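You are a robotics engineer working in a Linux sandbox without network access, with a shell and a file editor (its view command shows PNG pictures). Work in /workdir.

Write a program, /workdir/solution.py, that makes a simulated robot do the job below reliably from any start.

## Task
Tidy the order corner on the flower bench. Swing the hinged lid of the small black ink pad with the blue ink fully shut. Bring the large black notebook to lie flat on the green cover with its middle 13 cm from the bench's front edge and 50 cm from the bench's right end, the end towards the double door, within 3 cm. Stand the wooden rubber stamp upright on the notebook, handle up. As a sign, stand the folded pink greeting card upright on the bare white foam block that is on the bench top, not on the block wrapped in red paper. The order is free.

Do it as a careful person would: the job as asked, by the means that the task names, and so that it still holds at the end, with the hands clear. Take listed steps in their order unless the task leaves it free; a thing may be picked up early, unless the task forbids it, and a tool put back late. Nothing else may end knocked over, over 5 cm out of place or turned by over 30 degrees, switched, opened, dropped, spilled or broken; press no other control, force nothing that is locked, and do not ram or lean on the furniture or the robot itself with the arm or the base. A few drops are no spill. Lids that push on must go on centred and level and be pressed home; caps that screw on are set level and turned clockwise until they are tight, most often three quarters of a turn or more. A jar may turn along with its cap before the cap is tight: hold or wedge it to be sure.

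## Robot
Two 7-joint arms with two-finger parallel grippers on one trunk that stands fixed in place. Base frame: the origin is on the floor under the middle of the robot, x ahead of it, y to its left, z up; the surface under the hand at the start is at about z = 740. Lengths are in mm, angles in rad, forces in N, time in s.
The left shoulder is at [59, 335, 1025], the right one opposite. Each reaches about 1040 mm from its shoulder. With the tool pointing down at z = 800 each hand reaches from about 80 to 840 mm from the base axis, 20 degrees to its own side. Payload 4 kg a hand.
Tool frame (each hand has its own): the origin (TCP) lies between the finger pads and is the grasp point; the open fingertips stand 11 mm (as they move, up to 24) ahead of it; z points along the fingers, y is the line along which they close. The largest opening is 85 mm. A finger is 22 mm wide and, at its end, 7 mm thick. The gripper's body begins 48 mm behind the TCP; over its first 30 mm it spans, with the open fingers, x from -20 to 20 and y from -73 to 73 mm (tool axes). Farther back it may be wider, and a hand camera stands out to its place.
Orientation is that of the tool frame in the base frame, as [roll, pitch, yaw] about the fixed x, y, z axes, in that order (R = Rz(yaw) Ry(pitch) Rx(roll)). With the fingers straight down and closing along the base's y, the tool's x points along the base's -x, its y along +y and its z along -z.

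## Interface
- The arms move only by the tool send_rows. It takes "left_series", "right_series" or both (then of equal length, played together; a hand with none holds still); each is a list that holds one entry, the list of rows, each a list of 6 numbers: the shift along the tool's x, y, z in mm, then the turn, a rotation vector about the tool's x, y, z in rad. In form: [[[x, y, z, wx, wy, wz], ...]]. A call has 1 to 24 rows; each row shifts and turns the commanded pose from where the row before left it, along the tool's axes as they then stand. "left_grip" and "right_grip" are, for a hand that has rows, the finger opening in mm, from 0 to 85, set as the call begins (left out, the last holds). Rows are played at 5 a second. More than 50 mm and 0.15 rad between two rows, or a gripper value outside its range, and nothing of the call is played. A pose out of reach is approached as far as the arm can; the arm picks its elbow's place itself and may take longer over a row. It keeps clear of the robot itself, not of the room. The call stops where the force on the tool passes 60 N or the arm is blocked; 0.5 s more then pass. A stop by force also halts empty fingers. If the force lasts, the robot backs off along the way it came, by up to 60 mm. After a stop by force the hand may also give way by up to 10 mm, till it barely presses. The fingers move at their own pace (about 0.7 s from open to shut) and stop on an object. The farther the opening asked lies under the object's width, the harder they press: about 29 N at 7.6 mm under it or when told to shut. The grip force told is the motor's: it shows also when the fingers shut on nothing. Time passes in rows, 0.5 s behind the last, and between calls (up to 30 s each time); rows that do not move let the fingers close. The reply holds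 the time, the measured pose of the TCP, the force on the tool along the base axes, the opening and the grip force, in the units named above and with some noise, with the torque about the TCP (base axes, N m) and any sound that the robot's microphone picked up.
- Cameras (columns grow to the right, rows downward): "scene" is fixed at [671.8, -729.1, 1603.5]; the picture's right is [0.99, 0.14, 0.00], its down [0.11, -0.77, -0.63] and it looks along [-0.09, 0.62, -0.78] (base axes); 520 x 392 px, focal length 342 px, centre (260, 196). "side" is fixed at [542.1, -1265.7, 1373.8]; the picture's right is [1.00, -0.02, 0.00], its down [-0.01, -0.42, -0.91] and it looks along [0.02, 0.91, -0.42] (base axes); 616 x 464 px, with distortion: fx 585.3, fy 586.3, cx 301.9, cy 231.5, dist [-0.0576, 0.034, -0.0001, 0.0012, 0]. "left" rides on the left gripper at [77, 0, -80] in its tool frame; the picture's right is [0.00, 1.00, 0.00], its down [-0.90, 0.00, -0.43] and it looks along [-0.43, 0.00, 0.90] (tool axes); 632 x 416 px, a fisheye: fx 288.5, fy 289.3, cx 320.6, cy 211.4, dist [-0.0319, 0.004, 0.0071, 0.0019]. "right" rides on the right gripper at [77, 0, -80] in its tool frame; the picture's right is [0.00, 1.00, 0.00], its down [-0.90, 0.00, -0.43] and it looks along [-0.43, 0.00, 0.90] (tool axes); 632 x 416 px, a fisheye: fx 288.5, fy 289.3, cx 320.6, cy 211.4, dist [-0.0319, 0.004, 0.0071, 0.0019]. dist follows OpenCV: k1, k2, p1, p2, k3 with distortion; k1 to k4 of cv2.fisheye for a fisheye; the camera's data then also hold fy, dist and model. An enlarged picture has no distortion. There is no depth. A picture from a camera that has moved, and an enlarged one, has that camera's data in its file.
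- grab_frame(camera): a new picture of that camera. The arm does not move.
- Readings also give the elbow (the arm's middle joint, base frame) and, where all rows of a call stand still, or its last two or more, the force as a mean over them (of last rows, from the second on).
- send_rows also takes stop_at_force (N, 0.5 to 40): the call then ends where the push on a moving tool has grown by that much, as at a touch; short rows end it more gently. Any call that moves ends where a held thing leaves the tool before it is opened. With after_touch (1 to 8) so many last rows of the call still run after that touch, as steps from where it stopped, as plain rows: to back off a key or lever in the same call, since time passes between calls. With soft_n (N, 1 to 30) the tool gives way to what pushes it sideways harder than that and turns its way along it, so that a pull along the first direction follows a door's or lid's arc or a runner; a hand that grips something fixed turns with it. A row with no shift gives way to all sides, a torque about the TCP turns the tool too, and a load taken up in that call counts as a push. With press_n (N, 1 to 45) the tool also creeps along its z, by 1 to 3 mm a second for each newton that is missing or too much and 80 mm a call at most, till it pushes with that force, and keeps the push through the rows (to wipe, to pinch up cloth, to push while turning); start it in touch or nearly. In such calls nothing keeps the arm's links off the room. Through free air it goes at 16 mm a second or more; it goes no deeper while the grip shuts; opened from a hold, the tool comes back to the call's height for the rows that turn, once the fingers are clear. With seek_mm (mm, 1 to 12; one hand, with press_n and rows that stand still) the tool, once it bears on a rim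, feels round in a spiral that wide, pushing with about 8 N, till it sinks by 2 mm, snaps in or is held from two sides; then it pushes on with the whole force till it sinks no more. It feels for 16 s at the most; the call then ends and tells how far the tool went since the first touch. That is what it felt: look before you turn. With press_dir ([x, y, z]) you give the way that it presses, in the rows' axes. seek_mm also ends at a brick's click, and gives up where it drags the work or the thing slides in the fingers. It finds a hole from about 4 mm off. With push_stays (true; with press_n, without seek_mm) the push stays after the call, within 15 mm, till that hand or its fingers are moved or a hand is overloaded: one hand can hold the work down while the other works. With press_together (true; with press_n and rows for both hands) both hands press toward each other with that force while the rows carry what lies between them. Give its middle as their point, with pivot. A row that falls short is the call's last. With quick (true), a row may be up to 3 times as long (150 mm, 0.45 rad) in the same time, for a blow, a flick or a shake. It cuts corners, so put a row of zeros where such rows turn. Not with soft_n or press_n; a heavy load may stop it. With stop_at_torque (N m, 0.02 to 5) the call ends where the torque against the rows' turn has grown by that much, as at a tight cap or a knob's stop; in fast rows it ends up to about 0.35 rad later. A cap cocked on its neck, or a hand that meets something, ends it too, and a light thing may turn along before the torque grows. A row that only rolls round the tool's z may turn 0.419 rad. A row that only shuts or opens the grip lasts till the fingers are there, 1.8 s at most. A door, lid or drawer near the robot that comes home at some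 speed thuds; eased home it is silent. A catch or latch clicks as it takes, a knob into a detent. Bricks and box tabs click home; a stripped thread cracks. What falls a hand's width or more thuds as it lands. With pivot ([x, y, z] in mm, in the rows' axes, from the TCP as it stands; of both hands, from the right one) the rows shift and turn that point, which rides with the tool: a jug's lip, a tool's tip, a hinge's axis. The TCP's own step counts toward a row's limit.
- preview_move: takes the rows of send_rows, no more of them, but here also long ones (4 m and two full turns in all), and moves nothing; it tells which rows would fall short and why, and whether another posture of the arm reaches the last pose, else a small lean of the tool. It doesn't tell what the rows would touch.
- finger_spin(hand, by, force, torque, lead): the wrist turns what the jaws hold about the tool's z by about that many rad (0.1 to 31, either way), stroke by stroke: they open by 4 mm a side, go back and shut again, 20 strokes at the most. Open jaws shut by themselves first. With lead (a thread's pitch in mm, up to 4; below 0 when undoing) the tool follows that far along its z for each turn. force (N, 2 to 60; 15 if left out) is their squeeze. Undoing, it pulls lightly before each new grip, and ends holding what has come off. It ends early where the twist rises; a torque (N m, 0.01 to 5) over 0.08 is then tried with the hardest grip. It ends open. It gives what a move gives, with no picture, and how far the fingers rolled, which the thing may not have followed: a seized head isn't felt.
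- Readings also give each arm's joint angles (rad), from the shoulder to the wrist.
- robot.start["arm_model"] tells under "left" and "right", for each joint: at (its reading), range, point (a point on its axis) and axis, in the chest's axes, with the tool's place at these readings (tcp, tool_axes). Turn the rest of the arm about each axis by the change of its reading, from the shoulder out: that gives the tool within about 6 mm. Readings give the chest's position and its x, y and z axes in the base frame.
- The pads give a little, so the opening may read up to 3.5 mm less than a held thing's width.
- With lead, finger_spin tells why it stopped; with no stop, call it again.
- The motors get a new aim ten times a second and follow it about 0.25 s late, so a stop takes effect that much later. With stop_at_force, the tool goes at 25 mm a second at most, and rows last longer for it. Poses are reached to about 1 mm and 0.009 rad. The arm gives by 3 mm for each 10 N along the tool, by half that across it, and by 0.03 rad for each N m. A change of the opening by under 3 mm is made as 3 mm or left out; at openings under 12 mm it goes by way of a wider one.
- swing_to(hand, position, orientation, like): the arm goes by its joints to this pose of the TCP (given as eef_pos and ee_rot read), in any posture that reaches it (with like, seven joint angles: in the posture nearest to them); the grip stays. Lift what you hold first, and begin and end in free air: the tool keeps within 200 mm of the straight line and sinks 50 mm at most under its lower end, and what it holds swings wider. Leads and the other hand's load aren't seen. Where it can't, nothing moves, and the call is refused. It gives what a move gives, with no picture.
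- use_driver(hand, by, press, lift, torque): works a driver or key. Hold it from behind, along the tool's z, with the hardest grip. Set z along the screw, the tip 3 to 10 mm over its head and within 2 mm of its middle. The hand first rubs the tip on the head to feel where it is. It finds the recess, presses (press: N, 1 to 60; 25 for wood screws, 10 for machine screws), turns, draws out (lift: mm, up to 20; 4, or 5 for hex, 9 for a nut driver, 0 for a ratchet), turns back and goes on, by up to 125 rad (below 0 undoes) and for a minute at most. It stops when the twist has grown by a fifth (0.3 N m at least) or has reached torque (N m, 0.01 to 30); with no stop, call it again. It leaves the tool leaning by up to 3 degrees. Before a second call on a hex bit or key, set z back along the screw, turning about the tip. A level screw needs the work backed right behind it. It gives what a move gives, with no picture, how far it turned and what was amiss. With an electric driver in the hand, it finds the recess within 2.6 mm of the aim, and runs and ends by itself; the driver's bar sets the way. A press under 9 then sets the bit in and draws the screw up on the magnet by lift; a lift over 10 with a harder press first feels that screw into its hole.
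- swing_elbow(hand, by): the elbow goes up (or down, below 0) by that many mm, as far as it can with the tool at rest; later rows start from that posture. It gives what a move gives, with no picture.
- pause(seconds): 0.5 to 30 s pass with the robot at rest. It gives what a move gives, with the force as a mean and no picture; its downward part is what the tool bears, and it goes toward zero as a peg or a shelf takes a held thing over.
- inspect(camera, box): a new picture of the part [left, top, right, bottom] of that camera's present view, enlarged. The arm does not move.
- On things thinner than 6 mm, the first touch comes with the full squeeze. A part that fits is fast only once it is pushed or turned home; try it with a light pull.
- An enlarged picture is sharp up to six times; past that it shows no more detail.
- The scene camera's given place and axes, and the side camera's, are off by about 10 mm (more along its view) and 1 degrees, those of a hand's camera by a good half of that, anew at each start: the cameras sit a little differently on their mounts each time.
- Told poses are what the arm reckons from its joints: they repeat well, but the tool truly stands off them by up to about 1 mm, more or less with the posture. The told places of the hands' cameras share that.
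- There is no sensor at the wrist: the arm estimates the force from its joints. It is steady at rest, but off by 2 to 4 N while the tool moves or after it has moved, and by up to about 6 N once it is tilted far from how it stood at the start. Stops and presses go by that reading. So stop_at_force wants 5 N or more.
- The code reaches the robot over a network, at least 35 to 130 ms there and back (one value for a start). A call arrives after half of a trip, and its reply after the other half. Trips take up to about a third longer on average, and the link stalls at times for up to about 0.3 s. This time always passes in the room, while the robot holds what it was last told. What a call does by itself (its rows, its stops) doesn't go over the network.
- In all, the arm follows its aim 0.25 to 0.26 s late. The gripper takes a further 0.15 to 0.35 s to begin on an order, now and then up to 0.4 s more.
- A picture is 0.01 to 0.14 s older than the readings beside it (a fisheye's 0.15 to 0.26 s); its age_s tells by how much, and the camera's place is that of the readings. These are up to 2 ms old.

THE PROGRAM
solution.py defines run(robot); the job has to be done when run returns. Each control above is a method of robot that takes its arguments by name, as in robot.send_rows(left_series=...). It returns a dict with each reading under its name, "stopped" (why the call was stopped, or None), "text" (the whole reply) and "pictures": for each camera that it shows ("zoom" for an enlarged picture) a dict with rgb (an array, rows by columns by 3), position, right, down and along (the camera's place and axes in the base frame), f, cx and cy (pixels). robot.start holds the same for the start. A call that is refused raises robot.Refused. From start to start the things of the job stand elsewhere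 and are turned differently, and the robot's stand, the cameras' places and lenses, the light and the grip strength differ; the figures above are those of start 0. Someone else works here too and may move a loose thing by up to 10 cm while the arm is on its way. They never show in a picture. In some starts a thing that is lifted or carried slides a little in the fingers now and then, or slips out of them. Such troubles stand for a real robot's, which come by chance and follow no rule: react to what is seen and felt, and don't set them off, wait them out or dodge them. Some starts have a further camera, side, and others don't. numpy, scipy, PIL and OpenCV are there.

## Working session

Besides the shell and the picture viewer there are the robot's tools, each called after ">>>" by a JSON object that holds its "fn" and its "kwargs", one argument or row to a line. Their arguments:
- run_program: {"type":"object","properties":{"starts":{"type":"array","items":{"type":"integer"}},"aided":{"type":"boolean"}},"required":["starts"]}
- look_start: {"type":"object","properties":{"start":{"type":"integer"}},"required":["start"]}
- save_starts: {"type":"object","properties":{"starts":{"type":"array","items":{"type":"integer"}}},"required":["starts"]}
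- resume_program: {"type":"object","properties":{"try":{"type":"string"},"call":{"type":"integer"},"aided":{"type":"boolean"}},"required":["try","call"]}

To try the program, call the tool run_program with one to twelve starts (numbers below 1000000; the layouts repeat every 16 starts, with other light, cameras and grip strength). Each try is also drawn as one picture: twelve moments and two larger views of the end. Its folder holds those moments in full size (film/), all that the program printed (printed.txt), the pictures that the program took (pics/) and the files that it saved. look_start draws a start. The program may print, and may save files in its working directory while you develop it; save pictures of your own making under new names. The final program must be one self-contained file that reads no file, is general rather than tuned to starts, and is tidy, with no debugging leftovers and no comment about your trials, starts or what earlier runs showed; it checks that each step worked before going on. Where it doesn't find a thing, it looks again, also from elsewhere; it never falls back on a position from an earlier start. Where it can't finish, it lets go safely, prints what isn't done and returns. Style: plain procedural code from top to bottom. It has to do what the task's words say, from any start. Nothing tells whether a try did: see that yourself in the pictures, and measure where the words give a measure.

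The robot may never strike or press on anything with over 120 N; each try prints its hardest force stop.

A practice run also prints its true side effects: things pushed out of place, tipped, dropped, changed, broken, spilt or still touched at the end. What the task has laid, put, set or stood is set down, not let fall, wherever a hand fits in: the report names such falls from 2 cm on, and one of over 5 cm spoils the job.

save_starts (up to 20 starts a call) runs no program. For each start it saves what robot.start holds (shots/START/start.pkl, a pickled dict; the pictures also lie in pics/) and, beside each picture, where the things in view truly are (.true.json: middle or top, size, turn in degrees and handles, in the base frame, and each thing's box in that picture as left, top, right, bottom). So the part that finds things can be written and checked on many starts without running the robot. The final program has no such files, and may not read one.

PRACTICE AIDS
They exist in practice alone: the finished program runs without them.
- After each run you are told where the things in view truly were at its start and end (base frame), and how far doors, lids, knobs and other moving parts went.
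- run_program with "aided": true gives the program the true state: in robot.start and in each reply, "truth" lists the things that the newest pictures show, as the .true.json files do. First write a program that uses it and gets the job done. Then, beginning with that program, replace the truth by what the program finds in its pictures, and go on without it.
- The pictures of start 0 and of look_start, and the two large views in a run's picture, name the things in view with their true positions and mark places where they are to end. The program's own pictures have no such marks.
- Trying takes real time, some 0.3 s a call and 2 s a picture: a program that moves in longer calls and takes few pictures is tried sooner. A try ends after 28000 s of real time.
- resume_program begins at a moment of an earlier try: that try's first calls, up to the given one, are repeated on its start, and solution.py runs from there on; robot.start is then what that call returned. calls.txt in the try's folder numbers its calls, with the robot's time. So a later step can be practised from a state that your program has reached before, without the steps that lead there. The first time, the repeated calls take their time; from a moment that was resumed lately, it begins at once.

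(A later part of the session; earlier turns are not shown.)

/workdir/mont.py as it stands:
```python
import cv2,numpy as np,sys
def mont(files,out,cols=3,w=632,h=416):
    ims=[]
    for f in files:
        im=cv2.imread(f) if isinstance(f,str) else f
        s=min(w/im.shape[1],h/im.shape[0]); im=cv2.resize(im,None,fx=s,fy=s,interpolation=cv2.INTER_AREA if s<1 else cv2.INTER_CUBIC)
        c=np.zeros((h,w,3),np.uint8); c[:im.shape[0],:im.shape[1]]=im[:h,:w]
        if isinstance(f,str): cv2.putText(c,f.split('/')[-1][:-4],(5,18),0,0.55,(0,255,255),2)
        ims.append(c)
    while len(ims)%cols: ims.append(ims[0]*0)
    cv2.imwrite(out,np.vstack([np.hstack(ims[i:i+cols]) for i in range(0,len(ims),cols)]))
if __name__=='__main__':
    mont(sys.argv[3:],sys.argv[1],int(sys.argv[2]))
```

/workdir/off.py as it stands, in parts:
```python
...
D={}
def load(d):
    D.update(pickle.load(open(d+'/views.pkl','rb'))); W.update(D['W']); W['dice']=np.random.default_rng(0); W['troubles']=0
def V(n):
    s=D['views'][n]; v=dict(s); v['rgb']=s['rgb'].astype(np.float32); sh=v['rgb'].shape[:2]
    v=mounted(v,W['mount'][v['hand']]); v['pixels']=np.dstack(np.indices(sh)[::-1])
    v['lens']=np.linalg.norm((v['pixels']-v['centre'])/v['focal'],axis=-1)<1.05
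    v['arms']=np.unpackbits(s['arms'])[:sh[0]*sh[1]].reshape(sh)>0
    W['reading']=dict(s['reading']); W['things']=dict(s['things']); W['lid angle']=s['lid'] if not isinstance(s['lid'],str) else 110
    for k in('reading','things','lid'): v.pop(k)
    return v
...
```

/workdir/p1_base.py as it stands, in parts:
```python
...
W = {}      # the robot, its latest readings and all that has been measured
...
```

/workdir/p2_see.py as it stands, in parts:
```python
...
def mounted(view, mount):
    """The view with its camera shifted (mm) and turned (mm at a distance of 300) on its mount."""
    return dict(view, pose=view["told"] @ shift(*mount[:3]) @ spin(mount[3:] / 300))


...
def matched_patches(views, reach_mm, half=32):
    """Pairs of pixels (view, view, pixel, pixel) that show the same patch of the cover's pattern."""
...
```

```bash
cd /workdir && cat p3_jobs.py
```

```text
def right_way_up(views, pose):
    """A fallen card's pose, turned end for end if need be: the greeting is on the panel at -y."""
    def lettering(card, side):
        panel, dark, seen = card @ card_panel(side), 0, 0
        middle_part = [polygon([(18, 0, 35), (87, 0, 35), (87, 0, 113), (18, 0, 113)])]
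        for view in views:
            towards = view["pose"][:3, 3] - apply(panel, (52, 0, 74))
            if side * panel[:3, 1] @ towards > 0.35 * np.linalg.norm(towards):
                red = view["rgb"][outline(view, middle_part, panel) & ~view["arms"] & view["lens"], 0]
                dark, seen = dark + (red < 0.7 * np.median(np.r_[red, 0])).sum(), seen + len(red)
        return dark / seen - 0.008 if seen > 200 else 0.0

    flipped = pose @ shift(z=CARD_HEIGHT) @ turn("x", 180)
    return pose if lettering(pose, -1) >= lettering(pose, 1) else flipped


# ---------------------------------------------------------------- looking

def guise(name):
    """An open ink pad is known by its ink."""
    return "ink" if name == "pad" and W["lid angle"] else name


def still_there(name, views):
    """Refit a thing at its last place. False if it is no longer there."""
    before = W["things"][name]
    pose = fit(guise(name), views, before, askew=fallen(before))
    distance, angle = apart(before, pose)
    if distance > 20 or angle > 15 or likeness(guise(name), views, pose) < GOOD_FIT:
        return False
    if any(0 <= likeness(guise(name), [view], pose) < 0.4 for view in views):
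        return False
    W["things"][name] = pose
    return True


def recognise_pad(views):
    """Fit the ink pad, open by its ink or, once its hinge side is known, with its lid down."""
    pose, alike = detect("ink", views)
    if alike >= GOOD_FIT:
        for _ in range(2):
            W["things"]["pad"], W["lid angle"] = open_lid(views, pose)
            for view in views:
                del view["ink"]
            pose = W["things"]["pad"] = fit("ink", views, W["things"]["pad"])
        W["lid felt shut"] = False
    elif "pad" in W["things"]:
        pose, alike = detect("pad", views)
        if alike >= GOOD_FIT:
            W["things"]["pad"] = min((pose, pose @ turn("z", 180)), key=lambda pad: apart(pad, W["things"]["pad"])[1])
            W["lid angle"] = 0
    return alike >= GOOD_FIT


def recognise(name, views):
    """Fit a thing anywhere in the views, also fallen over, and note where it is."""
    if name == "pad":
        return recognise_pad(views)
    pose, alike = detect(name, views)
    if name in FALLEN and alike < 0.95:
        lying, lying_alike = detect(name, views, FALLEN[name])
        if lying_alike > alike + 0.03:
            pose, alike = right_way_up(views, lying) if name == "card" else lying, lying_alike
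    if alike >= GOOD_FIT:
        W["things"][name] = pose
    return alike >= GOOD_FIT


def survey():
    """Calibrate both hand cameras over the cover, then measure the bench and find the things."""
    W["bench"] = rough_bench([picture(hand) for hand in HANDS])
    tour = [(146, 0, 240, 0, 0), (106, 60, 260, 0, -20), (126, 0, 220, 110, 0), (80, -40, 205, 170, 0),
            (160, 50, 210, 60, -10), (110, -40, 230, 220, 0), (140, -60, 210, 20, -15), (110, 70, 220, 140, -10)]
    changes = [(up, swivel, eased) for up in (0, 25) for swivel in (0, -25, 25) for eased in (0, 0.5, 1)]
    views = {}
    for hand, length, inwards in (("right", 220, 1), ("left", 690, -1)):
        views[hand] = []
        for depth, aside, height, heading, tilt in tour:
            place = W["bench"] @ shift(depth, length + inwards * aside, height)
            place_hand(hand, [place @ shift(z=up) @ pointing(heading + swivel, tilt * (1 - eased))
                              for up, swivel, eased in changes], np.abs(changes) @ (0.08, 0.08, 4))
            views[hand].append(picture(hand))
            if len(views[hand]) >= 4 and calibrate(hand, views[hand]):
                break
        require(hand in W["gain"], f"the {hand} camera could not be calibrated")
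        views[hand] = [mounted(view, W["mount"][hand]) for view in views[hand]]
    W["bench"] = measure_bench(views["right"] + views["left"])
    for name in ("foam", "pad", "notebook", "stamp", "card"):
        for hand in HANDS[::-1] if name in ("pad", "stamp") else HANDS:
            if recognise(name, views[hand][:4]):
                break
    return True


def hand_for(point):
    """The hand on this point's side."""
    return HANDS[int(point[1] < -110)]


def look_at(point, earlier=()):
    """A picture of a point, taken by a free hand from another side than the earlier ones."""
    hand = hand_for(point)
    if W["at work"]:
        hand = other_hand(W["at work"])
    elif offset(pose_of(other_hand(hand)), shift(*point)) < min(200, offset(pose_of(hand), shift(*point))):
        hand = other_hand(hand)
    poses = [raised(shift(*point) @ pointing(heading, tilt, roll) @ shift(z=-distance))
             for heading in range(0, 360, 30) for tilt, roll, distance in
             ((0, 0, 230), (25, 0, 230), (35, 180, 230), (50, 180, 330))]
    cameras = np.array([apply(pose, (77, 0, -80)) for pose in poses])
    costs = np.linalg.norm(cameras - point, axis=1) / 150
    for view in earlier:
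        costs += np.maximum(0, 300 - np.linalg.norm(cameras - view["pose"][:3, 3], axis=1)) / 50
    place_hand(hand, poses, costs)
    return picture(hand)


def watch(hand, point):
    """Have the idle hand look at a point from its own side, well out of the other's way."""
    inwards = -1 if hand == "left" else 1
    poses = [raised(shift(*point) @ pointing(inwards * heading, tilt, roll) @ shift(z=-distance))
             for heading in (45, 60, 75, 90) for tilt, roll in ((55, 180), (65, 180), (50, 0))
             for distance in (420, 480)]
    place_hand(hand, poses, np.array([abs(pose[1, 3] - point[1]) < 280 for pose in poses]) * 2.0)


def find(name):
    """A thing's pose: seen at its last place, or from other sides, or in a search along the bench."""
    views = []
    if name in W["things"]:
        place = middle(name, W["things"][name])
        for _ in range(4):
            views.append(look_at(place, views))
            if still_there(name, views) if len(views) == 1 else recognise(name, views[-2:]):
                return W["things"][name]
    for depth, length in ((170, 1000), (170, 750), (420, 850), (170, 480), (170, 180)):
        place = apply(W["bench"], (depth, length, 40))
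        views = [look_at(place)]
        if recognise(name, views + [look_at(place, views)]):
            return W["things"][name]
    raise RuntimeError(f"the {name} is not to be seen")


def rests_on(name, below):
    """Whether a thing stands upright near the middle of another's top."""
    local = np.linalg.inv(W["things"][below]) @ W["things"][name]
    return lean_of(local) < 5 and abs(local[2, 3] - SIZE[below][2]) < 6 and np.linalg.norm(local[:2, 3]) < 25


# ---------------------------------------------------------------- reaching, carrying and setting down

def fine(path, count):
    return [pose for a, b in zip(path, path[1:]) for pose in line(a, b, count)]


def descent(tool):
    """The way from a safe height to a tool pose, ending along the fingers."""
    return [raised(shift(z=40) @ tool @ shift(z=-85)), tool @ shift(z=-85), tool]


def approach(hand, name, contact):
    """Lead the hand down to a pose given in a thing's frame, in stages, checking on the thing at each."""
    W["at work"] = hand
    for short in (None, 85, 55, 28, 0):
        if short is not None:
            reach(hand, [W["things"][name] @ contact @ shift(z=-short)], 5, stop_at_force=8)
        views = [picture(side) for side in HANDS if side == hand or name == "card"]
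        require(still_there(name, views), f"the {name} is not where it was")


def back_off(hand):
    away = pose_of(hand) @ shift(z=-80)
    move(hand, [away], 10)
    move(hand, [raised(away)])
    W["at work"] = None


def get_ready(name, plan, watched):
    """Bring a hand to the start of its best way, the other watching. Gives the hand and the way."""
    first = "left" if name == "card" else hand_for(W["things"][name][:3, 3])
    for hand, watching in ((first, True), (first, False), (other_hand(first), False)):
        if watching:
            attempt(watch, other_hand(hand), watched)
        else:
            attempt(park, other_hand(hand))
        joints, costs, ways = plan(hand)
        if np.isfinite(costs).any():
            set_grip(hand, OPENING[name])
            return hand, ways[travel(hand, joints, costs)]
    raise RuntimeError(f"no hand can get at the {name}")


def plan_stroke(hand, name, strokes, penalties):
    """Postures, costs and strokes for pushing a thing with shut fingers. Strokes are in its frame."""
    tools = [[W["things"][name] @ pose for pose in stroke] for stroke in strokes]
    paths = np.array([fine(descent(path[0]) + path[1:], 4) for path in tools])
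    index, joints = postures(hand, np.array([descent(path[0])[0] for path in tools]))
    _, costs = follow(hand, joints, paths[index], 0.0, touched=name, held=name)
    return joints, costs + np.array(penalties)[index], [strokes[i] for i in index]


def grasps(name):
    """Tool poses in a thing's frame by which it can be held, and a penalty for each."""
    pose = W["things"][name]
    if name == "stamp" and not fallen(pose):
        return [(shift(z=54) @ pointing(heading, tilt), tilt / 20) for heading in range(0, 360, 30) for tilt in (0, 20)]
    if name == "stamp":
        return [(shift(z=61) @ pointing(heading, tilt, roll) @ shift(z=-13), tilt / 60)
                for heading in range(0, 360, 90) for tilt in (40, 55, 70, 90, 115) for roll in (0, 180)]
    if fallen(pose):
        side = max((-1, 1), key=lambda side: (pose @ card_panel(side))[2, 0])
        holds = [(20, 122), (35, 120), (50, 116), (70, 110), (90, 108), (60, 76), (85, 76)]
        holds += [(180 - tilt, CARD_HEIGHT - height) for tilt, height in holds]
        return [(card_panel(side) @ shift(84, 2 * side, height) @ pointing(180, tilt, roll), tilt / 100)
                for tilt, height in holds for roll in (0, 180)]
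    holds = [(0, 80, 24, 0.6), (15, 80, 24, 0.4), (25, 82, 25, 0.2), (35, 82, 27, 0.0), (45, 82, 30, 0.0),
             (60, 84, 34, 0.4), (75, 86, 40, 0.8), (90, 86, 45, 1.0)]
    holds = [(180, *hold) for hold in holds] + [(0, 12, 82, 20, 1.0), (0, 25, 84, 12, 2.5)]
    return [(card_panel(side) @ shift(along, 0, CARD_HEIGHT - depth) @ pointing(heading, tilt, roll),
             penalty + 0.4 * (roll == 0))
            for side in (-1, 1) for roll in (0, 180) for heading, tilt, along, depth, penalty in holds]


def carry_path(name, start, goal, count=16):
    """Poses of a carried thing, from over its start to over its goal, low above what lies between."""
    boxes = [tray_box()] + [thing_box(other) for other in W["things"] if other != name]
    centre, corners, path = shift(z=SIZE[name][2] / 2), np.concatenate(FACES[name]), []
    for pose in [start @ centre] + line(start @ centre, goal @ centre, count):
        points = apply(pose @ np.linalg.inv(centre), corners)
        floor = max([TABLE] + [frame[2, 3] + high[2] for frame, low, high in boxes
                               if box_distance(points * (1, 1, 0) + (0, 0, frame[2, 3]), frame, low, high).min() < 40])
        path.append(shift(z=floor + CARRY_HEIGHT[name] - points[:, 2].min()) @ pose @ np.linalg.inv(centre))
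    return path


def next_leg(path):
    """The first part of a carrying path: short, and ending before a step up onto something high."""
    leg = path[:1 + len(path) // (int(offset(path[0], path[-1]) / 170) + 1)]
    for i in range(1, len(leg)):
        if leg[i][2, 3] - leg[i - 1][2, 3] > 20 and offset(leg[0], leg[i - 1]) > 40:
            return leg[:i]
    return leg


def standing(name, place, heading):
    return shift(*place) @ turn("z", heading) @ shift(-4 if name == "card" else 0)


def top_of(name):
    return apply(W["things"][name], (0, 0, SIZE[name][2]))


def free_spots(name, shunned):
    """Three places on the front of the bench, well apart, that are near a thing and have room around them."""
    spots = apply(W["bench"], [(depth, length, 0) for depth in (110, 160, 210, 260) for length in range(100, 1001, 30)])
    boxes = [thing_box(other) for other in W["things"] if other != name] + list(shunned)
    room = np.min([box_distance(spots, *box) for box in boxes + room_boxes()], axis=0)
    costs, chosen = np.linalg.norm(spots - W["things"][name][:3, 3], axis=1) + 20 * np.maximum(90 - room, 0), []
    for _ in range(3):
        chosen.append(spots[np.argmin(costs)])
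        costs[np.linalg.norm(spots - chosen[-1], axis=1) < 110] = np.inf
    return chosen


def destinations(name, below, shunned):
    """Lists of (pose, penalty) to set a thing down in, best kind first: on the thing below, stood aside, laid aside."""
    start = W["things"][name]
    if below:
        yield [(standing(name, top_of(below), heading_of(start) + by), abs(by) / 200) for by in range(-170, 171, 20)]
    spots = list(enumerate(free_spots(name, shunned)))
    yield [(standing(name, spot, heading), rank + abs(heading - 180) / 20 * (name == "card"))
           for rank, spot in spots for heading in range(0, 360, 30)]
    if fallen(start):
        x, y, _ = start[:3, 0 if name == "card" else 2]
        lying = turn("z", -np.degrees(np.arctan2(y, x))) @ shift(*-start[:3, 3]) @ start
        yield [(shift(*spot) @ turn("z", heading) @ at_rest(name, lying), rank + abs(heading - 210) / 20)
               for rank, spot in spots for heading in range(120, 301, 30)]


def plan_transfer(hand, name, below, shunned):
    """Postures, costs and (grasp, goal) pairs for taking a thing to the best kind of destination within reach."""
    start, gap = W["things"][name], OPENING[name]
    holds, penalties = map(np.array, zip(*grasps(name)))
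    descents = [descent(start @ hold) for hold in holds]
    hold, joints = postures(hand, np.array([path[0] for path in descents]))
    gripping, costs = follow(hand, joints, np.array([fine(path, 3) for path in descents])[hold], gap, touched=name)
    for choices in destinations(name, below, shunned) if np.isfinite(costs).any() else ():
        carries = np.array([carry_path(name, start, goal) + [goal] for goal, _ in choices])
        pick, goal = np.nonzero(np.isfinite(costs)[:, None] & np.ones(len(choices), bool))
        paths = carries[goal] @ holds[hold[pick], None]
        paths = np.concatenate([paths, paths[:, -1:] @ shift(z=-40), paths[:, -1:] @ shift(z=-80)], axis=1)
        table = np.full((len(joints), len(choices)), np.inf)
        table[pick, goal] = follow(hand, gripping[pick], paths, gap, touched=name, held=name)[1]
        table += (costs + penalties[hold])[:, None] + [penalty for _, penalty in choices]
        if np.isfinite(table).any():
            return joints, table.min(axis=1), list(zip(holds[hold], carries[table.argmin(axis=1), -1]))
    return joints, costs + np.inf, []


def holds_it(hand, name):
    return HOLD[name][0] < gap_of(hand) < HOLD[name][1]


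def hold_now(hand, name, hold, views):
    """The tool's pose in the held thing's frame. The thing may have swivelled and slid, but hardly upwards."""
    require(holds_it(hand, name), f"the {name} is not in the fingers")
    tool = pose_of(hand)
    W["things"][name] = tool @ np.linalg.inv(hold)
    areas = [max(800, outline(view, FACES[name], W["things"][name]).sum()) for view in views]
    down = -np.array([tool[2, 0], 0, tool[2, 2], 0, 0])

    def placed(p):
        return tool @ shift(p[0], p[1] / 3, p[2]) @ turn("y", p[3]) @ turn("z", p[4] / 2) @ np.linalg.inv(hold)

    def score(p):
        unlikely = np.linalg.norm(p) / 350 + max(0, -p @ down) / 80
        return sum(overlap(name, [view], placed(p)) / area for view, area in zip(views, areas)) - unlikely

    slid = max((down * distance for distance in range(0, 56, 4)), key=score)
    pose = placed(slid + climb(lambda p: score(slid + p), 5, 4.0, 0.5))
    require(likeness(name, views, pose) > 0.6, f"the {name} is not seen in the fingers")
    W["things"][name] = pose
    return np.linalg.inv(pose) @ tool


def let_go(hand, name, tool):
    """Lower a held thing until it bears or the tool is at this pose, and open the fingers."""
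    move(hand, [tool], 2.5, stop_at_force=6)
    set_grip(hand, OPENING[name] + 4)
    W["held"] = None


def carry(hand, name, hold, goal, below):
    """Bring a held thing over its goal in short legs, seeing after each how it hangs, and set it down."""
    lowered = False
    for _ in range(14):
        if gap_of(hand) > HOLD[name][1]:    # it has slid and is wedged askew: lift it clear
            reach(hand, [shift(z=CARRY_HEIGHT[name]) @ pose_of(hand)], 5)
        views = [picture(side) for side in HANDS]
        hold = hold_now(hand, name, hold, views)
        if below and not lowered and offset(W["things"][name], goal) < 30:
            place = top_of(below)
            if not still_there(below, views):
                find(below)
            goal = shift(*(top_of(below) - place)) @ goal
        error = np.linalg.inv(goal) @ W["things"][name]
        if offset(W["things"][name], goal) > 12 or lean_of(error) > 8 or abs(heading_of(error)) > 20:
            reach(hand, [pose @ hold for pose in next_leg(carry_path(name, W["things"][name], goal))], 12)
            lowered = False
        elif not lowered:
            move(hand, [shift(z=9) @ goal @ hold], 4, stop_at_force=6)
            lowered = True
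        else:
            let_go(hand, name, shift(z=-2) @ goal @ hold)
            W["things"][name] = goal
            return
    raise RuntimeError(f"the {name} does not come to rest over its place")


def transfer(name, below=None, shunned=()):
    """Take the card or the stamp and stand it on another thing or, failing that, put it aside for a better grip."""
    hand, (hold, goal) = get_ready(name, lambda side: plan_transfer(side, name, below, shunned), top_of(below or name))
    approach(hand, name, hold)
    set_grip(hand, 0)
    W["held"] = name
    require(holds_it(hand, name), f"the fingers did not close well on the {name}")
    start = W["things"][name]
    hold = np.linalg.inv(start) @ pose_of(hand)
    reach(hand, [carry_path(name, start, start, 1)[0] @ hold], 6)
    carry(hand, name, hold, goal, below if below and offset(goal, W["things"][below]) < 10 else None)
    back_off(hand)


def withdraw():
    """After a trouble, set down what is still held and draw the working hand back."""
    hand, name = W["at work"], W["held"]
    if hand and name:
        call("pause", seconds=0.5)
        if gap_of(hand) > HOLD[name][0]:
            let_go(hand, name, shift(z=-80) @ pose_of(hand))
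        pose = W["things"][name]
        if not fallen(pose):
            pose = shift(*pose[:3, 3]) @ turn("z", heading_of(pose))
        W["things"][name], W["held"] = settled(name, pose), None
    if hand:
        back_off(hand)


# ---------------------------------------------------------------- the jobs: each gives True if it sees its work done

def shut_lid():
    pad = find("pad")
    if W["lid felt shut"]:
        return True
    widest = min(150, max(110, W["lid angle"]) + 15 * W["troubles"])
    edge = apply(turn("y", widest), (-SIZE["pad"][0], 0, 0))
    sweep = [(edge[0] + 38, edge[2] - 16)] + LID_SWEEP
    strokes = [[shift(*HINGE) @ shift(behind, 0, above) @ pointing(*lean) @ shift(z=-TIP) for behind, above in sweep]
               for lean in ((0, 0), (0, 12), (20, 0), (-20, 0))]
    hand, stroke = get_ready("pad", lambda side: plan_stroke(side, "pad", strokes, (0, 1.5, 2, 2)), pad[:3, 3])
    approach(hand, "pad", stroke[0])
    path = [W["things"]["pad"] @ pose for pose in stroke]
    reach(hand, path[1:], 4, stop_at_force=12)
    touched = move(hand, [shift(z=-14) @ path[-1]], 0.7, stop_at_force=6)
    fingertips = apply(pose_of(hand), [(-11, 0, TIP), (11, 0, TIP)])[:, 2].min()
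    require(touched and abs(fingertips - TABLE - SIZE["pad"][2]) < 2.5, "the lid was not felt shut")
    W["lid angle"], W["lid felt shut"] = 0, True
    back_off(hand)
    return False


def stand_card():
    find("foam")
    find("card")
    if rests_on("card", "foam"):
        return True
    transfer("card", "foam")
    return False


def room_beside(name, notebooks):
    """The least distance on the bench top between a thing and the notebook at these poses."""
    if name not in W["things"]:
        return np.inf
    shadow = apply(W["things"][name], np.concatenate(FACES[name])) * (1, 1, 0) + (0, 0, TABLE)
    return min(box_distance(shadow, pose, (-80, -105, -200), (80, 105, 200)).min() for pose in notebooks)


def lay_notebook():
    notebook = find("notebook")
    asked = apply(W["bench"], (*NOTEBOOK_PLACE, 0))
    goals = [shift(*(asked - notebook[:3, 3])) @ shift(x, y) @ notebook for x, y in ((0, 0), (-3, 8), (-6, 16))]
    goal = max(goals, key=lambda pose: min(room_beside("pad", [pose]), 4))
    loaded = "stamp" in W["things"] and rests_on("stamp", "notebook")
    if apart(notebook, goal)[0] < 9 or loaded and np.linalg.norm(notebook[:3, 3] - asked) < 22:
        return True
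    way = [notebook] + line(notebook, goal, 8)
    find("stamp")
    if room_beside("stamp", way) < 6:
        transfer("stamp", shunned=[(pose, *thing_box("notebook")[1:]) for pose in way])
        return False
    slide = np.linalg.inv(notebook) @ goal
    leans = [(heading, 0) for heading in range(0, 360, 30)]
    strokes = [[pose @ shift(z=SIZE["notebook"][2] + TIP + 8) @ pointing(*lean) for pose in (np.eye(4), slide)]
               for lean in leans]
    hand, stroke = get_ready("notebook", lambda side: plan_stroke(side, "notebook", strokes, np.zeros(12)), asked)
    approach(hand, "notebook", stroke[0])
    touched = move(hand, [shift(z=-16) @ pose_of(hand)], 2, stop_at_force=6)
    require(touched and abs(pose_of(hand)[2, 3] - TIP - top_of("notebook")[2]) < 5, "the notebook was not felt")
    move(hand, [pose_of(hand)], press_n=12)
    slide = shift(*(goal - W["things"]["notebook"])[:3, 3])
    end = slide @ pose_of(hand)
    stopped = move(hand, [end], 9, press_n=12) or move(hand, [end], 2, press_n=12)
    W["things"]["notebook"] = slide @ W["things"]["notebook"]
    require(not stopped, f"the notebook did not slide: {stopped}")
    back_off(hand)
    return False


def stand_stamp():
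    if not lay_notebook():
        return False
    find("stamp")
    if rests_on("stamp", "notebook"):
        return True
    transfer("stamp", "notebook")
    return False


def attempt(step, *arguments):
    """Run a step and give its answer. After a trouble, say what it was and give None."""
    try:
        return step(*arguments)
    except (RuntimeError, ValueError, cv2.error, W["robot"].Refused) as trouble:
        print(f"{step.__name__}: {trouble}")
        W["troubles"] += 1
        return None


def park_both():
    for hand in HANDS + HANDS[:1]:
        attempt(park, hand)


def persist(job):
    """Repeat a job until it sees its work done. Gives how often it had to act, or None if it gave up."""
    W["troubles"] = 0
    for count in range(6):
        done = attempt(job)
        if done:
            return count
        if done is None:
            attempt(withdraw)
            if W["troubles"] > 1:
                park_both()
    return None


def work():
    """Go round the jobs until a round finds nothing to do. Gives those that are not done."""
    jobs = {"shut the ink pad's lid": shut_lid, "stand the card on the foam block": stand_card,
            "lay the notebook in its place": lay_notebook, "stand the stamp on the notebook": stand_stamp}
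    if persist(survey) is None:
        return list(jobs)
    for _ in range(3):
        counts = {words: persist(job) for words, job in jobs.items()}
        if all(count == 0 for count in counts.values()):
            break
    park_both()
    return [words for words, count in counts.items() if count is None]


def run(robot):
    W.clear()
    W.update({"robot": robot, "reading": dict(robot.start), "things": {}, "gain": {},
              "lid angle": 0, "lid felt shut": False,
              "arm": {hand: arm_model(robot.start, hand) for hand in HANDS},
              "mount": {hand: np.zeros(6) for hand in HANDS},
              "at work": None, "held": None, "troubles": 0, "dice": np.random.default_rng(0)})
    left = work()
    print("Not done: " + "; ".join(left) if left else "All done.")
```

```bash
cd /workdir && cat p1_base.py && cat p4_dev.py && cat off.py && ls runs/021_start225/pics | head -40
```

```text
"""Tidy the order corner of the flower bench.

The hand cameras are first calibrated on the bench cover. Each thing is then found by fitting
its outline to the pictures, looked at again just before it is touched, and checked afterwards.
Poses are 4 x 4 matrices in the base frame; lengths are in mm and forces in N.
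"""
import cv2
import numpy as np
from scipy.optimize import least_squares
from scipy.spatial.transform import Rotation

HANDS = ("left", "right")
TABLE = 740.0                       # height of the bench top
BENCH_LENGTH, BENCH_DEPTH = 1205.0, 850.0
COVER_LENGTH, COVER_DEPTH = 905.0, 335.0    # from the right end and from the front edge
COVER_COLOUR = np.array([0.745, 1.0, 0.71])
NOTEBOOK_PLACE = (130.0, 500.0)     # from the front edge and from the right end
TIP = 24.0                          # shut fingertips ahead of the TCP
CARD_WIDTH, CARD_HEIGHT, CARD_HALF_ANGLE = 105.0, 148.0, 16.0
SPINE = -CARD_WIDTH / 2 * np.cos(np.radians(CARD_HALF_ANGLE))
HINGE = (37.0, 0.0, 14.0)           # in the ink pad's frame
LID_SWEEP = [(50, 52), (-22, 50), (-37, 42), (-47, 28), (-52, 16)]  # fingertips behind and above the hinge
SIZE = {"card": (102.0, 58.0, CARD_HEIGHT), "stamp": (62.0, 32.0, 78.0), "notebook": (150.0, 210.0, 13.0),
        "foam": (120.0, 133.0, 46.0), "pad": (72.0, 110.0, 22.0), "ink": (62.0, 100.0, 14.0)}
OPENING = {"card": 20.0, "stamp": 60.0, "notebook": 0.0, "pad": 0.0}
HOLD = {"card": (0.5, 3.0), "stamp": (24.0, 36.0)}      # finger gaps of a good grip
CARRY_HEIGHT = {"card": 28.0, "stamp": 20.0}           # above what they pass over
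SAFE_HEIGHT = TABLE + CARD_HEIGHT + 27
GOOD_FIT = 0.75

W = {}      # the robot, its latest readings and all that has been measured


# ---------------------------------------------------------------- poses

def shift(x=0.0, y=0.0, z=0.0):
    pose = np.eye(4)
    pose[:3, 3] = x, y, z
    return pose


def spin(vector):
    pose = np.eye(4)
    pose[:3, :3] = cv2.Rodrigues(np.asarray(vector, float))[0]
    return pose


def turn(axis, degrees):
    return spin(np.eye(3)["xyz".index(axis)] * np.radians(degrees))


def apply(pose, points):
    return np.asarray(points, float) @ np.swapaxes(pose[..., :3, :3], -1, -2) + (
        pose[..., None, :3, 3] if pose.ndim > 2 else pose[:3, 3])


def pointing(heading, tilt=0.0, roll=0.0):
    """Fingers down, leaning towards the heading; roll 0 has the camera behind them, 180 ahead."""
    return turn("z", heading) @ turn("y", 180 - tilt) @ turn("z", roll)


def turn_between(a, b):
    return Rotation.from_matrix(a[:3, :3].T @ b[:3, :3]).as_rotvec()


def apart(a, b):
    """The distance and the angle in degrees between two poses."""
    return np.linalg.norm(a[:3, 3] - b[:3, 3]), np.degrees(np.linalg.norm(turn_between(a, b)))


def offset(a, b):
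    """The level distance between two poses."""
    return np.linalg.norm((a - b)[:2, 3])


def line(a, b, count):
    """Evenly spaced poses that lead from a to b."""
    vector = turn_between(a, b)
    return [shift(*(s * (b[:3, 3] - a[:3, 3]))) @ a @ spin(s * vector) for s in np.arange(1, count + 1) / count]


def heading_of(pose):
    return np.degrees(np.arctan2(pose[1, 0], pose[0, 0]))


def lean_of(pose):
    return np.degrees(np.arccos(np.clip(pose[2, 2], -1, 1)))


def fallen(pose):
    return lean_of(pose) > 20


def on_bench(points):
    """Points as distances from the bench's front edge and right end, and height above its top."""
    return apply(np.linalg.inv(W["bench"]), points)


def middle(name, pose):
    return apply(pose, (0, 0, SIZE[name][2] / 2))


# ---------------------------------------------------------------- arm model and clearances

def arm_model(start, hand):
    model = start["arm_model"][hand]
    chest = shift(*start["chest position"])
    chest[:3, :3] = Rotation.from_matrix(np.transpose(start["chest axes"])).as_matrix()
    tool = shift(*model["tcp"])
    tool[:3, :3] = Rotation.from_matrix(np.transpose(model["tool_axes"])).as_matrix()
    axes = np.array(model["axis"]) @ chest[:3, :3].T
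    return {"at": np.array(model["at"]), "range": np.array(model["range"]), "point": apply(chest, model["point"]),
            "axis": axes / np.linalg.norm(axes, axis=1, keepdims=True), "tool": chest @ tool}


def forward(hand, joints):
    """Tool poses, joint places and joint axes for rows of joint angles."""
    arm = W["arm"][hand]
    pose = np.tile(np.eye(4), (len(joints), 1, 1))
    step = pose.copy()
    places, axes = np.zeros((2, len(joints), 7, 3))
    for i, (point, axis) in enumerate(zip(arm["point"], arm["axis"])):
        places[:, i], axes[:, i] = pose[:, :3, :3] @ point + pose[:, :3, 3], pose[:, :3, :3] @ axis
        cross = np.cross(np.eye(3), axis)
        angle = (joints[:, i] - arm["at"][i])[:, None, None]
        step[:, :3, :3] = np.eye(3) + np.sin(angle) * cross + (1 - np.cos(angle)) * (cross @ cross)
        step[:, :3, 3] = point - step[:, :3, :3] @ point
        pose = pose @ step
    return pose @ arm["tool"], places, axes


def solve(hand, joints, targets, rounds):
    """Reach the targets by the least joint motion, as the arm does. Gives angles and the miss."""
    for i in range(rounds + 1):
        pose, places, axes = forward(hand, joints)
        twist = Rotation.from_matrix(targets[:, :3, :3] @ np.swapaxes(pose[:, :3, :3], 1, 2)).as_rotvec()
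        error = np.hstack([(targets[:, :3, 3] - pose[:, :3, 3]) / 1000, twist])
        if i == rounds:
            return joints, np.linalg.norm(error, axis=1)
        columns = np.concatenate([np.cross(axes, pose[:, None, :3, 3] - places) / 1000, axes], axis=2)
        normal = np.swapaxes(columns, 1, 2) @ columns + 1e-4 * np.eye(6)
        change = (columns @ np.linalg.solve(normal, error[..., None]))[..., 0]
        joints = joints + change / np.maximum(1, np.abs(change).max(axis=1, keepdims=True) / 0.4)


def joint_margin(hand, joints):
    """How far the joints are from their ends; a nearly straight elbow counts as an end."""
    low, high = W["arm"][hand]["range"].T
    return np.minimum(np.minimum(joints - low, high - joints).min(axis=-1), joints[..., 3] - 0.25)


def postures(hand, targets):
    """Elbow-up postures that reach the targets, and for each the index of its target."""
    seeds = np.array([[-0.4 * swivel, 0.6, swivel, 1.4, 0.0, bend, roll]
                      for swivel in (-0.5, 0.2) for bend in (1.1, -0.7) for roll in (-1.6, 1.6)])
    index = np.repeat(np.arange(len(targets)), len(seeds))
    joints, miss = solve(hand, np.tile(seeds, (len(targets), 1)), targets[index], 25)
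    joints = (joints + np.pi) % (2 * np.pi) - np.pi
    good = (miss < 1e-3) & (joint_margin(hand, joints) > 0.1) & (np.abs(joints[:, [0, 2]]).max(axis=1) < 1.7)
    _, first = np.unique(np.column_stack([index, np.round(joints / 0.4)])[good], axis=0, return_index=True)
    return index[good][first], joints[good][first]


def hand_balls(gap):
    """Balls (x, y, z, radius) that cover the hand in its own frame; the first ten are the fingers."""
    tip = TIP - 13 * (gap / 85) ** 2
    fingers = [(x, side * (gap / 2 + y), z, radius) for side in (-1, 1) for x, y, z, radius in
               [(-7.5, 3.5, tip - 3.5, 3.5), (7.5, 3.5, tip - 3.5, 3.5), (0, 3.5, tip - 14, 11),
                (0, 5, tip - 32, 12), (0, 16, tip - 56, 20)]]
    body = [(0, side * (32 + gap / 5), -66, 24) for side in (-1, 1)] + [
        (0, 0, -72, 26), (0, 0, -115, 42), (0, 0, -160, 42), (0, 0, -210, 42), (0, 0, -260, 48),
        (82, 0, -95, 26), (58, 0, -115, 18), (58, -25, -150, 28), (58, 25, -150, 28), (-45, 0, -105, 30)]
    return np.array(fingers + body)


def arm_balls(hand, joints, gap):
    """Centres and radii of balls that cover the hand, forearm and upper arm."""
    pose, places, _ = forward(hand, joints)
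    balls = hand_balls(gap)
    links = [places[:, a] + s * (places[:, b] - places[:, a])
             for a, b in ((5, 3), (3, 1)) for s in (0, 0.2, 0.4, 0.6)]
    centres = np.concatenate([apply(pose, balls[:, :3]), np.stack(links, axis=1)], axis=1)
    return centres, np.r_[balls[:, 3], np.full(len(links), 55.0)]


def box_distance(points, pose, low, high):
    local = apply(np.linalg.inv(pose), points)
    outside = np.maximum(np.array(low) - local, local - np.array(high))
    return np.linalg.norm(np.maximum(outside, 0), axis=-1) + np.minimum(outside.max(axis=-1), 0)


def thing_box(name):
    x, y, z = SIZE[name]
    if name == "pad" and W["lid angle"]:
        return W["things"][name], (-x / 2, -y / 2, 0), (x / 2 + 40, y / 2, 90)
    return W["things"][name], (-x / 2, -y / 2, 0), (x / 2, y / 2, z)


def tray_box():
    return W["bench"], (COVER_DEPTH, 0, 0), (BENCH_DEPTH, COVER_LENGTH + 30, 16)


def room_boxes():
    """The walls, the tray with its paper, the flowers and the robot's own beam."""
    bench = W["bench"]
    return [(bench, (-900, BENCH_LENGTH, -900), (2000, 2000, 2000)),
            (bench, (BENCH_DEPTH, -900, -900), (2000, 2000, 2000)),
            tray_box(),
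            (bench, (470, 290, 0), (BENCH_DEPTH, 480, 55)),
            (bench, (490, 480, 0), (BENCH_DEPTH, 735, 100)),
            (bench, (585, 450, 0), (BENCH_DEPTH, COVER_LENGTH, 200)),
            (np.eye(4), (-150, -430, 0), (140, 430, 905))]


def clearance(hand, joints, gap, touched=None, held=None):
    """The arm's least distance from everything. Fingers at work may touch their thing and come close to others."""
    centres, radii = arm_balls(hand, joints, gap)
    fingers = np.arange(len(radii)) < 10
    room = box_distance(centres, W["bench"], (0, 0, -200), (BENCH_DEPTH, BENCH_LENGTH, 0))
    room = room + (10 * fingers if touched else 0)
    for box in room_boxes():
        room = np.minimum(room, box_distance(centres, *box))
    for name in W["things"]:
        if name != held:
            leeway = 1000 if name == touched else 6 if touched else 0
            room = np.minimum(room, box_distance(centres, *thing_box(name)) + leeway * fingers)
    other = other_hand(hand)
    others, other_radii = arm_balls(other, joints_of(other)[None], gap_of(other))
    for centre, radius in zip(others[0, 10:], other_radii[10:]):
        room = np.minimum(room, np.linalg.norm(centres - centre, axis=-1) - radius - 25)
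    for side in HANDS:
        column = np.linalg.norm(centres[:, :-8] - W["arm"][side]["point"][1] + (0, 0, 40), axis=-1) - 85
        room[:, :-8] = np.minimum(room[:, :-8], column)
    return (room - radii).min(axis=1)


def headroom(hand, joints, gap):
    """How far the arm is above the height that loose things reach, wherever they stand."""
    centres, radii = arm_balls(hand, joints, gap)
    return (centres[..., 2] - radii).min(axis=1) - TABLE - CARD_HEIGHT


def raised(pose):
    """The tool pose, lifted until the whole hand is at the safe height."""
    balls = hand_balls(0)
    return shift(z=max(0, SAFE_HEIGHT - (apply(pose, balls[:, :3])[:, 2] - balls[:, 3]).min())) @ pose


def follow(hand, joints, paths, gap, touched, held=None):
    """Play paths of tool poses on the model. Gives the end postures and a cost, infinite where one fails."""
    joints, margin, room = joints.copy(), joint_margin(hand, joints), np.full(len(joints), 200.0)
    for k in range(paths.shape[1]):
        live = np.flatnonzero((margin > 0.08) & (room > 6))
        if len(live):
            after, miss = solve(hand, joints[live], paths[live, k], 3)
            smooth = (miss < 2e-3) & (np.abs(after - joints[live]).max(axis=1) < 0.7)
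            margin[live] = np.minimum(margin[live], np.where(smooth, joint_margin(hand, after), -1))
            room[live] = np.minimum(room[live], clearance(hand, after, gap, touched, held))
            joints[live] = after
    cost = 0.4 / np.clip(margin, 0.01, 0.5) + 20 / np.clip(room, 1, 50)
    return joints, np.where((margin > 0.08) & (room > 6), cost, np.inf)


# ---------------------------------------------------------------- moving

def other_hand(hand):
    return HANDS[hand == "left"]


def joints_of(hand):
    return np.array(W["reading"][hand + "_joint angles"], float)


def gap_of(hand):
    return float(W["reading"][hand + "_finger_gap"])


def pose_of(hand):
    pose = shift(*W["reading"][hand + "_eef_pos"])
    pose[:3, :3] = Rotation.from_euler("xyz", W["reading"][hand + "_ee_rot"]).as_matrix()
    return pose


def call(control, **arguments):
    reply = getattr(W["robot"], control)(**arguments)
    W["reading"].update(reply)
    return reply


def require(condition, trouble):
    if not condition:
        raise RuntimeError(trouble)


def move(hand, path, step=25.0, **options):
    """Lead the tool through a list of poses and let it settle. Gives the reason if it was stopped."""
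    at, rows = pose_of(hand), []
    for goal in path:
        distance, angle = apart(at, goal)
        for pose in line(at, goal, int(max(distance / step, angle / 6)) + 1):
            rows.append([*map(float, apply(np.linalg.inv(at), pose[:3, 3])), *map(float, turn_between(at, pose))])
            at = pose
    rows += [[0.0] * 6] * 2
    for first in range(0, len(rows), 24):
        stopped = call("send_rows", **{hand + "_series": [rows[first:first + 24]]}, **options)["stopped"]
        if stopped:
            return stopped
    return None


def reach(hand, path, step=25.0, **options):
    """A move that has to arrive."""
    stopped = move(hand, path, step, **options)
    require(not stopped, f"the {hand} hand was stopped: {stopped}")
    distance, angle = apart(pose_of(hand), path[-1])
    require(distance < 15 and angle < 5, f"the {hand} hand fell short by {distance:.0f} mm and {angle:.0f} degrees")


def set_grip(hand, opening):
    call("send_rows", **{hand + "_series": [[[0.0] * 6] * 4], hand + "_grip": float(opening)})


def route(hand, goal):
    """A clear way through joint space to the goal posture, straight or by one posture between."""
    start, gap = joints_of(hand), gap_of(hand)
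    scatter = np.random.default_rng(0).normal(size=(90, 7)) * np.linspace(0, 0.6, 90)[:, None]
    between = (start + goal) / 2 + scatter
    between[1::2, :6] += (W["arm"][hand]["at"][:6] - (start + goal)[:6] / 2) * 0.7
    share = np.linspace(0, 1, 13)[None, :, None]
    ways = np.concatenate([start + share * (between[:, None] - start),
                           between[:, None] + share * (goal - between[:, None])], axis=1)
    room = np.minimum(clearance(hand, ways.reshape(-1, 7), gap),
                      headroom(hand, ways.reshape(-1, 7), gap) + 15).reshape(len(ways), -1)
    progress = np.linspace(0, 1, ways.shape[1])
    wanted = np.minimum(35, np.minimum(room[0, 0] - 3 + 150 * progress, room[0, -1] - 3 + 150 * (1 - progress)))
    lack = np.maximum(wanted - room, 0).max(axis=1)
    cost = np.linalg.norm(between - start, axis=1) + np.linalg.norm(goal - between, axis=1) + lack / 4
    cost[(lack > 20) | (room.min(axis=1) < min(5, room[0, 0] - 3)) | (joint_margin(hand, between) < 0.03)] = np.inf
    best = int(np.argmin(cost))
    return None if np.isinf(cost[best]) else [goal] if best == 0 else [between[best], goal]


def travel(hand, goals, costs):
    """Swing the empty hand to the cheapest posture that has a clear way. Gives that posture's index."""
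    costs = costs + 0.2 * (np.abs(goals - joints_of(hand)) * (1, 1, 1, 1, 0.5, 0.5, 0.25)).sum(axis=1)
    costs = costs + W["dice"].uniform(0, 0.3 * W["troubles"], len(costs))
    way = None
    for best in np.argsort(costs)[:min(20, np.isfinite(costs).sum())]:
        way = route(hand, goals[best])
        if way:
            break
    require(way, f"no clear way for the {hand} hand")
    for posture in way:
        start = joints_of(hand)
        legs = int(np.max(np.abs(posture - start) / (0.7, 0.7, 0.7, 0.7, 1.2, 1.2, 2.0))) + 1
        for leg in range(1, legs + 1):
            joints = start + (posture - start) * leg / legs
            pose = forward(hand, joints[None])[0][0]
            reply = call("swing_to", hand=hand, position=pose[:3, 3].tolist(), like=joints.tolist(),
                         orientation=Rotation.from_matrix(pose[:3, :3]).as_euler("xyz").tolist())
            require(not reply["stopped"], f"the {hand} hand was stopped: {reply['stopped']}")
    call("pause", seconds=0.5)
    return best


def place_hand(hand, poses, costs=0.0):
    """Bring the empty hand to one of these poses in free air."""
    poses = np.array(poses)
    index, joints = postures(hand, poses)
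    require(len(index), f"the {hand} hand does not reach there")
    room = np.minimum(clearance(hand, joints, gap_of(hand)), headroom(hand, joints, gap_of(hand)) + 15)
    costs = (costs + np.zeros(len(poses)))[index] + 0.2 / np.minimum(joint_margin(hand, joints), 0.5)
    travel(hand, joints, np.where(room > 30, costs + 60 / np.clip(room, 30, 90), np.inf))


def park(hand):
    """Put a hand high over its own side of the bench's front edge."""
    place = shift(390, 330 if hand == "left" else -400, 1090)
    if apart(pose_of(hand), place)[0] > 30:
        place_hand(hand, [place @ pointing(heading) for heading in range(0, 360, 45)])


# ================= practice logging (not part of the final program)
import pickle as _pk, time as _tm
_LOG = open("trace.txt", "w"); _VIEWS = []; _TRUE = {}; _N = [0]
_NAMES = {"greeting card": "card", "rubber stamp": "stamp", "notebook": "notebook", "foam block": "foam", "ink pad": "pad", "ink pad lid": "lid"}
def _log(*a):
    print("%6.1f #%d" % (W["reading"]["t"], _N[0]), *a, file=_LOG, flush=True)
def _p(pose):
    return "None" if pose is None else "(%.1f %.1f %.1f h%.0f l%.0f)" % (*pose[:3, 3], heading_of(pose), lean_of(pose))
_call = call
def call(control, **a):
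    _N[0] += 1
    r = _call(control, **a)
    for t in r.get("truth", []) or []:
        if t["name"] in _NAMES:
            n = _NAMES[t["name"]]; now = (*np.round(t["centre"]), round(t.get("yaw", 0)), round(t.get("tilt", 0) or 0), t.get("now"))
            if n not in _TRUE or np.abs(np.array(now[:5]) - _TRUE[n][:5]).max() > 1.5:
                _log("     TRUE", n, [float(v) for v in now[:5]], now[5] or ""); _TRUE[n] = now
    if control != "grab_frame":
        h = a.get("hand") or ("left" if "left_series" in a else "right" if "right_series" in a else None)
        ex = [l for l in r["text"].split("\n") if not l.startswith(("left_", "right_", "t:", "chest")) and "joints allow" not in l and l.strip()]
        if h and (control != "swing_to" or ex):
            _log("  ", control, h, len(a.get(h + "_series", [[]])[0]), {k: v for k, v in a.items() if k in ("stop_at_force", "press_n", h + "_grip")}, r[h + "_eef_pos"], "F", r[h + "_ft_force"], "gap", r[h + "_finger_gap"], "STOP " + str(r["stopped"])[:60] if r["stopped"] else "", [e[:110] for e in ex] or "")
    return r
_picture = picture
def picture(hand):
    v = _picture(hand); v["n"] = len(_VIEWS)
    _VIEWS.append({"hand": hand, "rgb": v["rgb"].astype(np.uint8), "told": v["told"], "dist": v["dist"], "focal": v["focal"], "centre": v["centre"], "arms": np.packbits(v["arms"]), "reading": {k: x for k, x in W["reading"].items() if k not in ("pictures", "text")}, "things": dict(W["things"]), "lid": W["lid angle"]})
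    return v
def _wrap(name, say):
    f = globals()[name]
    def g(*a, **k):
        t0 = _tm.process_time(); r = f(*a, **k); s = say(r, *a, **k)
        if s: _log(name, s, "[%.1fs]" % (_tm.process_time() - t0) if _tm.process_time() - t0 > 1.5 else "")
        return r
    g.__name__ = name; globals()[name] = g
_ids = lambda vs: [v["n"] for v in vs]
_LIKE = [None]
_likeness = likeness
def likeness(name, views, pose):
    r = _likeness(name, views, pose); _LIKE[0] = (r, pose); return r
_wrap("still_there", lambda r, n, vs: f"{n} {_ids(vs)} {r} {[round(float(_likeness(guise(n), [v], W['things'][n])), 2) for v in vs]} " + _p(W["things"][n]))
_wrap("detect", lambda r, n, vs, rests=(0,): f"{n} {_ids(vs)} rests{len(rests)} {r[1]:.2f} {_p(r[0])}")
_wrap("open_lid", lambda r, vs, p: f"{_p(r[0])} {r[1]}")
_wrap("calibrate", lambda r, h, vs: f"{h} {r} {W['mount'][h].round(1)}")
_wrap("measure_bench", lambda r, vs: _p(r) + " %.2f" % heading_of(r))
_wrap("rough_bench", lambda r, vs: _p(r))
_wrap("hold_now", lambda r, h, n, hold, vs: f"{n} {_ids(vs)} {_LIKE[0][0]:.2f} {_p(W['things'][n])} slid {(np.linalg.inv(r) @ hold)[:3, 3].round(1)} {apart(r, hold)[1]:.1f}deg")
_wrap("travel", lambda r, h, g, c: f"{h} to {W['reading'][h + '_eef_pos']} q {np.round(joints_of(h), 2).tolist()} cost {c[r]:.1f} of {np.isfinite(c).sum()}")
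_wrap("plan_transfer", lambda r, h, n, p, f: f"{h} {n} {np.isfinite(r[1]).sum()} ways")
_wrap("get_ready", lambda r, n, p, w: f"{n} {r[0]} " + (f"hold {r[1][0][:3, 3].round(0)} z {r[1][0][:3, 2].round(2)} x {r[1][0][:3, 0].round(2)} goal {_p(r[1][1])}" if n in HOLD else ""))
_wrap("attempt", lambda r, s, *a: f"{s.__name__} -> {r}" if not a else "")
_require = require
def require(c, trouble):
    if not c: _log("!!!! TROUBLE", trouble, "like %.2f" % _LIKE[0][0] if _LIKE[0] else "")
    _require(c, trouble)
_run = run
def run(robot):
    try:
        _run(robot)
        print("t=%.0f calls=%d pictures=%d" % (W["reading"]["t"], _N[0], len(_VIEWS)))
    finally:
        _pk.dump({"views": _VIEWS, "W": {k: v for k, v in W.items() if k not in ("robot", "reading", "dice")}}, open("views.pkl", "wb"))
import pickle,time,sys
exec(open('/workdir/p1_base.py').read()+open('/workdir/p2_see.py').read()+open('/workdir/p3_jobs.py').read())
from mont import mont
D={}
def load(d):
    D.update(pickle.load(open(d+'/views.pkl','rb'))); W.update(D['W']); W['dice']=np.random.default_rng(0); W['troubles']=0
def V(n):
    s=D['views'][n]; v=dict(s); v['rgb']=s['rgb'].astype(np.float32); sh=v['rgb'].shape[:2]
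    v=mounted(v,W['mount'][v['hand']]); v['pixels']=np.dstack(np.indices(sh)[::-1])
    v['lens']=np.linalg.norm((v['pixels']-v['centre'])/v['focal'],axis=-1)<1.05
    v['arms']=np.unpackbits(s['arms'])[:sh[0]*sh[1]].reshape(sh)>0
    W['reading']=dict(s['reading']); W['things']=dict(s['things']); W['lid angle']=s['lid'] if not isinstance(s['lid'],str) else 110
    for k in('reading','things','lid'): v.pop(k)
    return v
def over(name,v,pose,plain=False):
    e=evidence(v,name); im=v['rgb'].copy()*1.2
    if not plain: im[e==0]*=0.5; im[e>0]=im[e>0]*0.6+[0,100,100]
    if pose is not None:
        o=outline(v,FACES[name],pose).astype(np.uint8); im[(cv2.dilate(o,np.ones((3,3)))-o)>0]=[255,0,0]
    im=np.ascontiguousarray(np.clip(im,0,255).astype(np.uint8)[...,::-1]); cv2.putText(im,str(v.get('n','')),(5,18),0,0.6,(0,255,255),2)
    return im
if __name__=='__main__':
    load(sys.argv[1]); ims=[]
    for a in sys.argv[3:]:
        name,n=a.split(':'); v=V(int(n)); v['n']=n
        if name=='raw': ims.append(np.ascontiguousarray(v['rgb'].astype(np.uint8)[...,::-1])); continue
        pose=W['things'].get('pad' if name=='ink' else name)
        if n and int(n)+1<len(D['views']): 
            for k in (1,2):
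                q=D['views'][min(int(n)+k,len(D['views'])-1)]['things'].get('pad' if name=='ink' else name)
                if q is not None and pose is not None and likeness(name,[v],q)>likeness(name,[v],pose): pose=q
        if pose is not None: print(a,round(likeness(name,[v],pose),2))
        ims.append(over(name,v,pose))
    mont(ims,sys.argv[2],min(3,len(ims)))
000_left.json
000_left.png
000_right.json
000_right.png
000_scene.json
000_scene.png
000_side.json
000_side.png
001_left.json
001_left.png
002_right.json
002_right.png
005_right.json
005_right.png
009_right.json
009_right.png
016_right.json
016_right.png
020_right.json
020_right.png
024_left.json
024_left.png
027_left.json
027_left.png
031_left.json
031_left.png
035_left.json
035_left.png
039_left.json
039_left.png
045_left.json
045_left.png
051_left.json
051_left.png
057_left.json
057_left.png
058_left.json
058_left.png
059_right.json
059_right.png
```

```bash
cd /workdir && cat > t_cal.py <<'E'
from off import *
load('runs/021_start225')
print([(i,v['hand']) for i,v in enumerate(D['views'][:16])])
W['mount']['left']=np.zeros(6)
vs=[V(i) for i in range(6,14)]
ims=[]
for v in vs[:6]:
    ims.append(np.ascontiguousarray(v['rgb'].astype(np.uint8)[...,::-1]))
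mont(ims,'v/a.png',3)
for n in (4,8):
  mount=np.zeros(6)
  for reach_mm in (28,12,5):
    pairs=matched_patches([mounted(v,mount) for v in vs[:n]],reach_mm)
    print(n,reach_mm,len(pairs))
    if len(pairs)<3: break
    for scale in (4,1):
        r=least_squares(mount_misfit,mount,args=(vs[:n],pairs),loss='cauchy',f_scale=scale); mount=r.x
    print(mount.round(1), np.percentile(np.hypot(*r.fun[:-6].reshape(-1,2).T),[25,50,80,95]).round(2))
E
OMP_NUM_THREADS=1 python3 t_cal.py
```

```text
[(0, 'left'), (1, 'right'), (2, 'right'), (3, 'right'), (4, 'right'), (5, 'right'), (6, 'left'), (7, 'left'), (8, 'left'), (9, 'left'), (10, 'left'), (11, 'left'), (12, 'left'), (13, 'left'), (14, 'left'), (15, 'right')]
4 28 0
8 28 0
```

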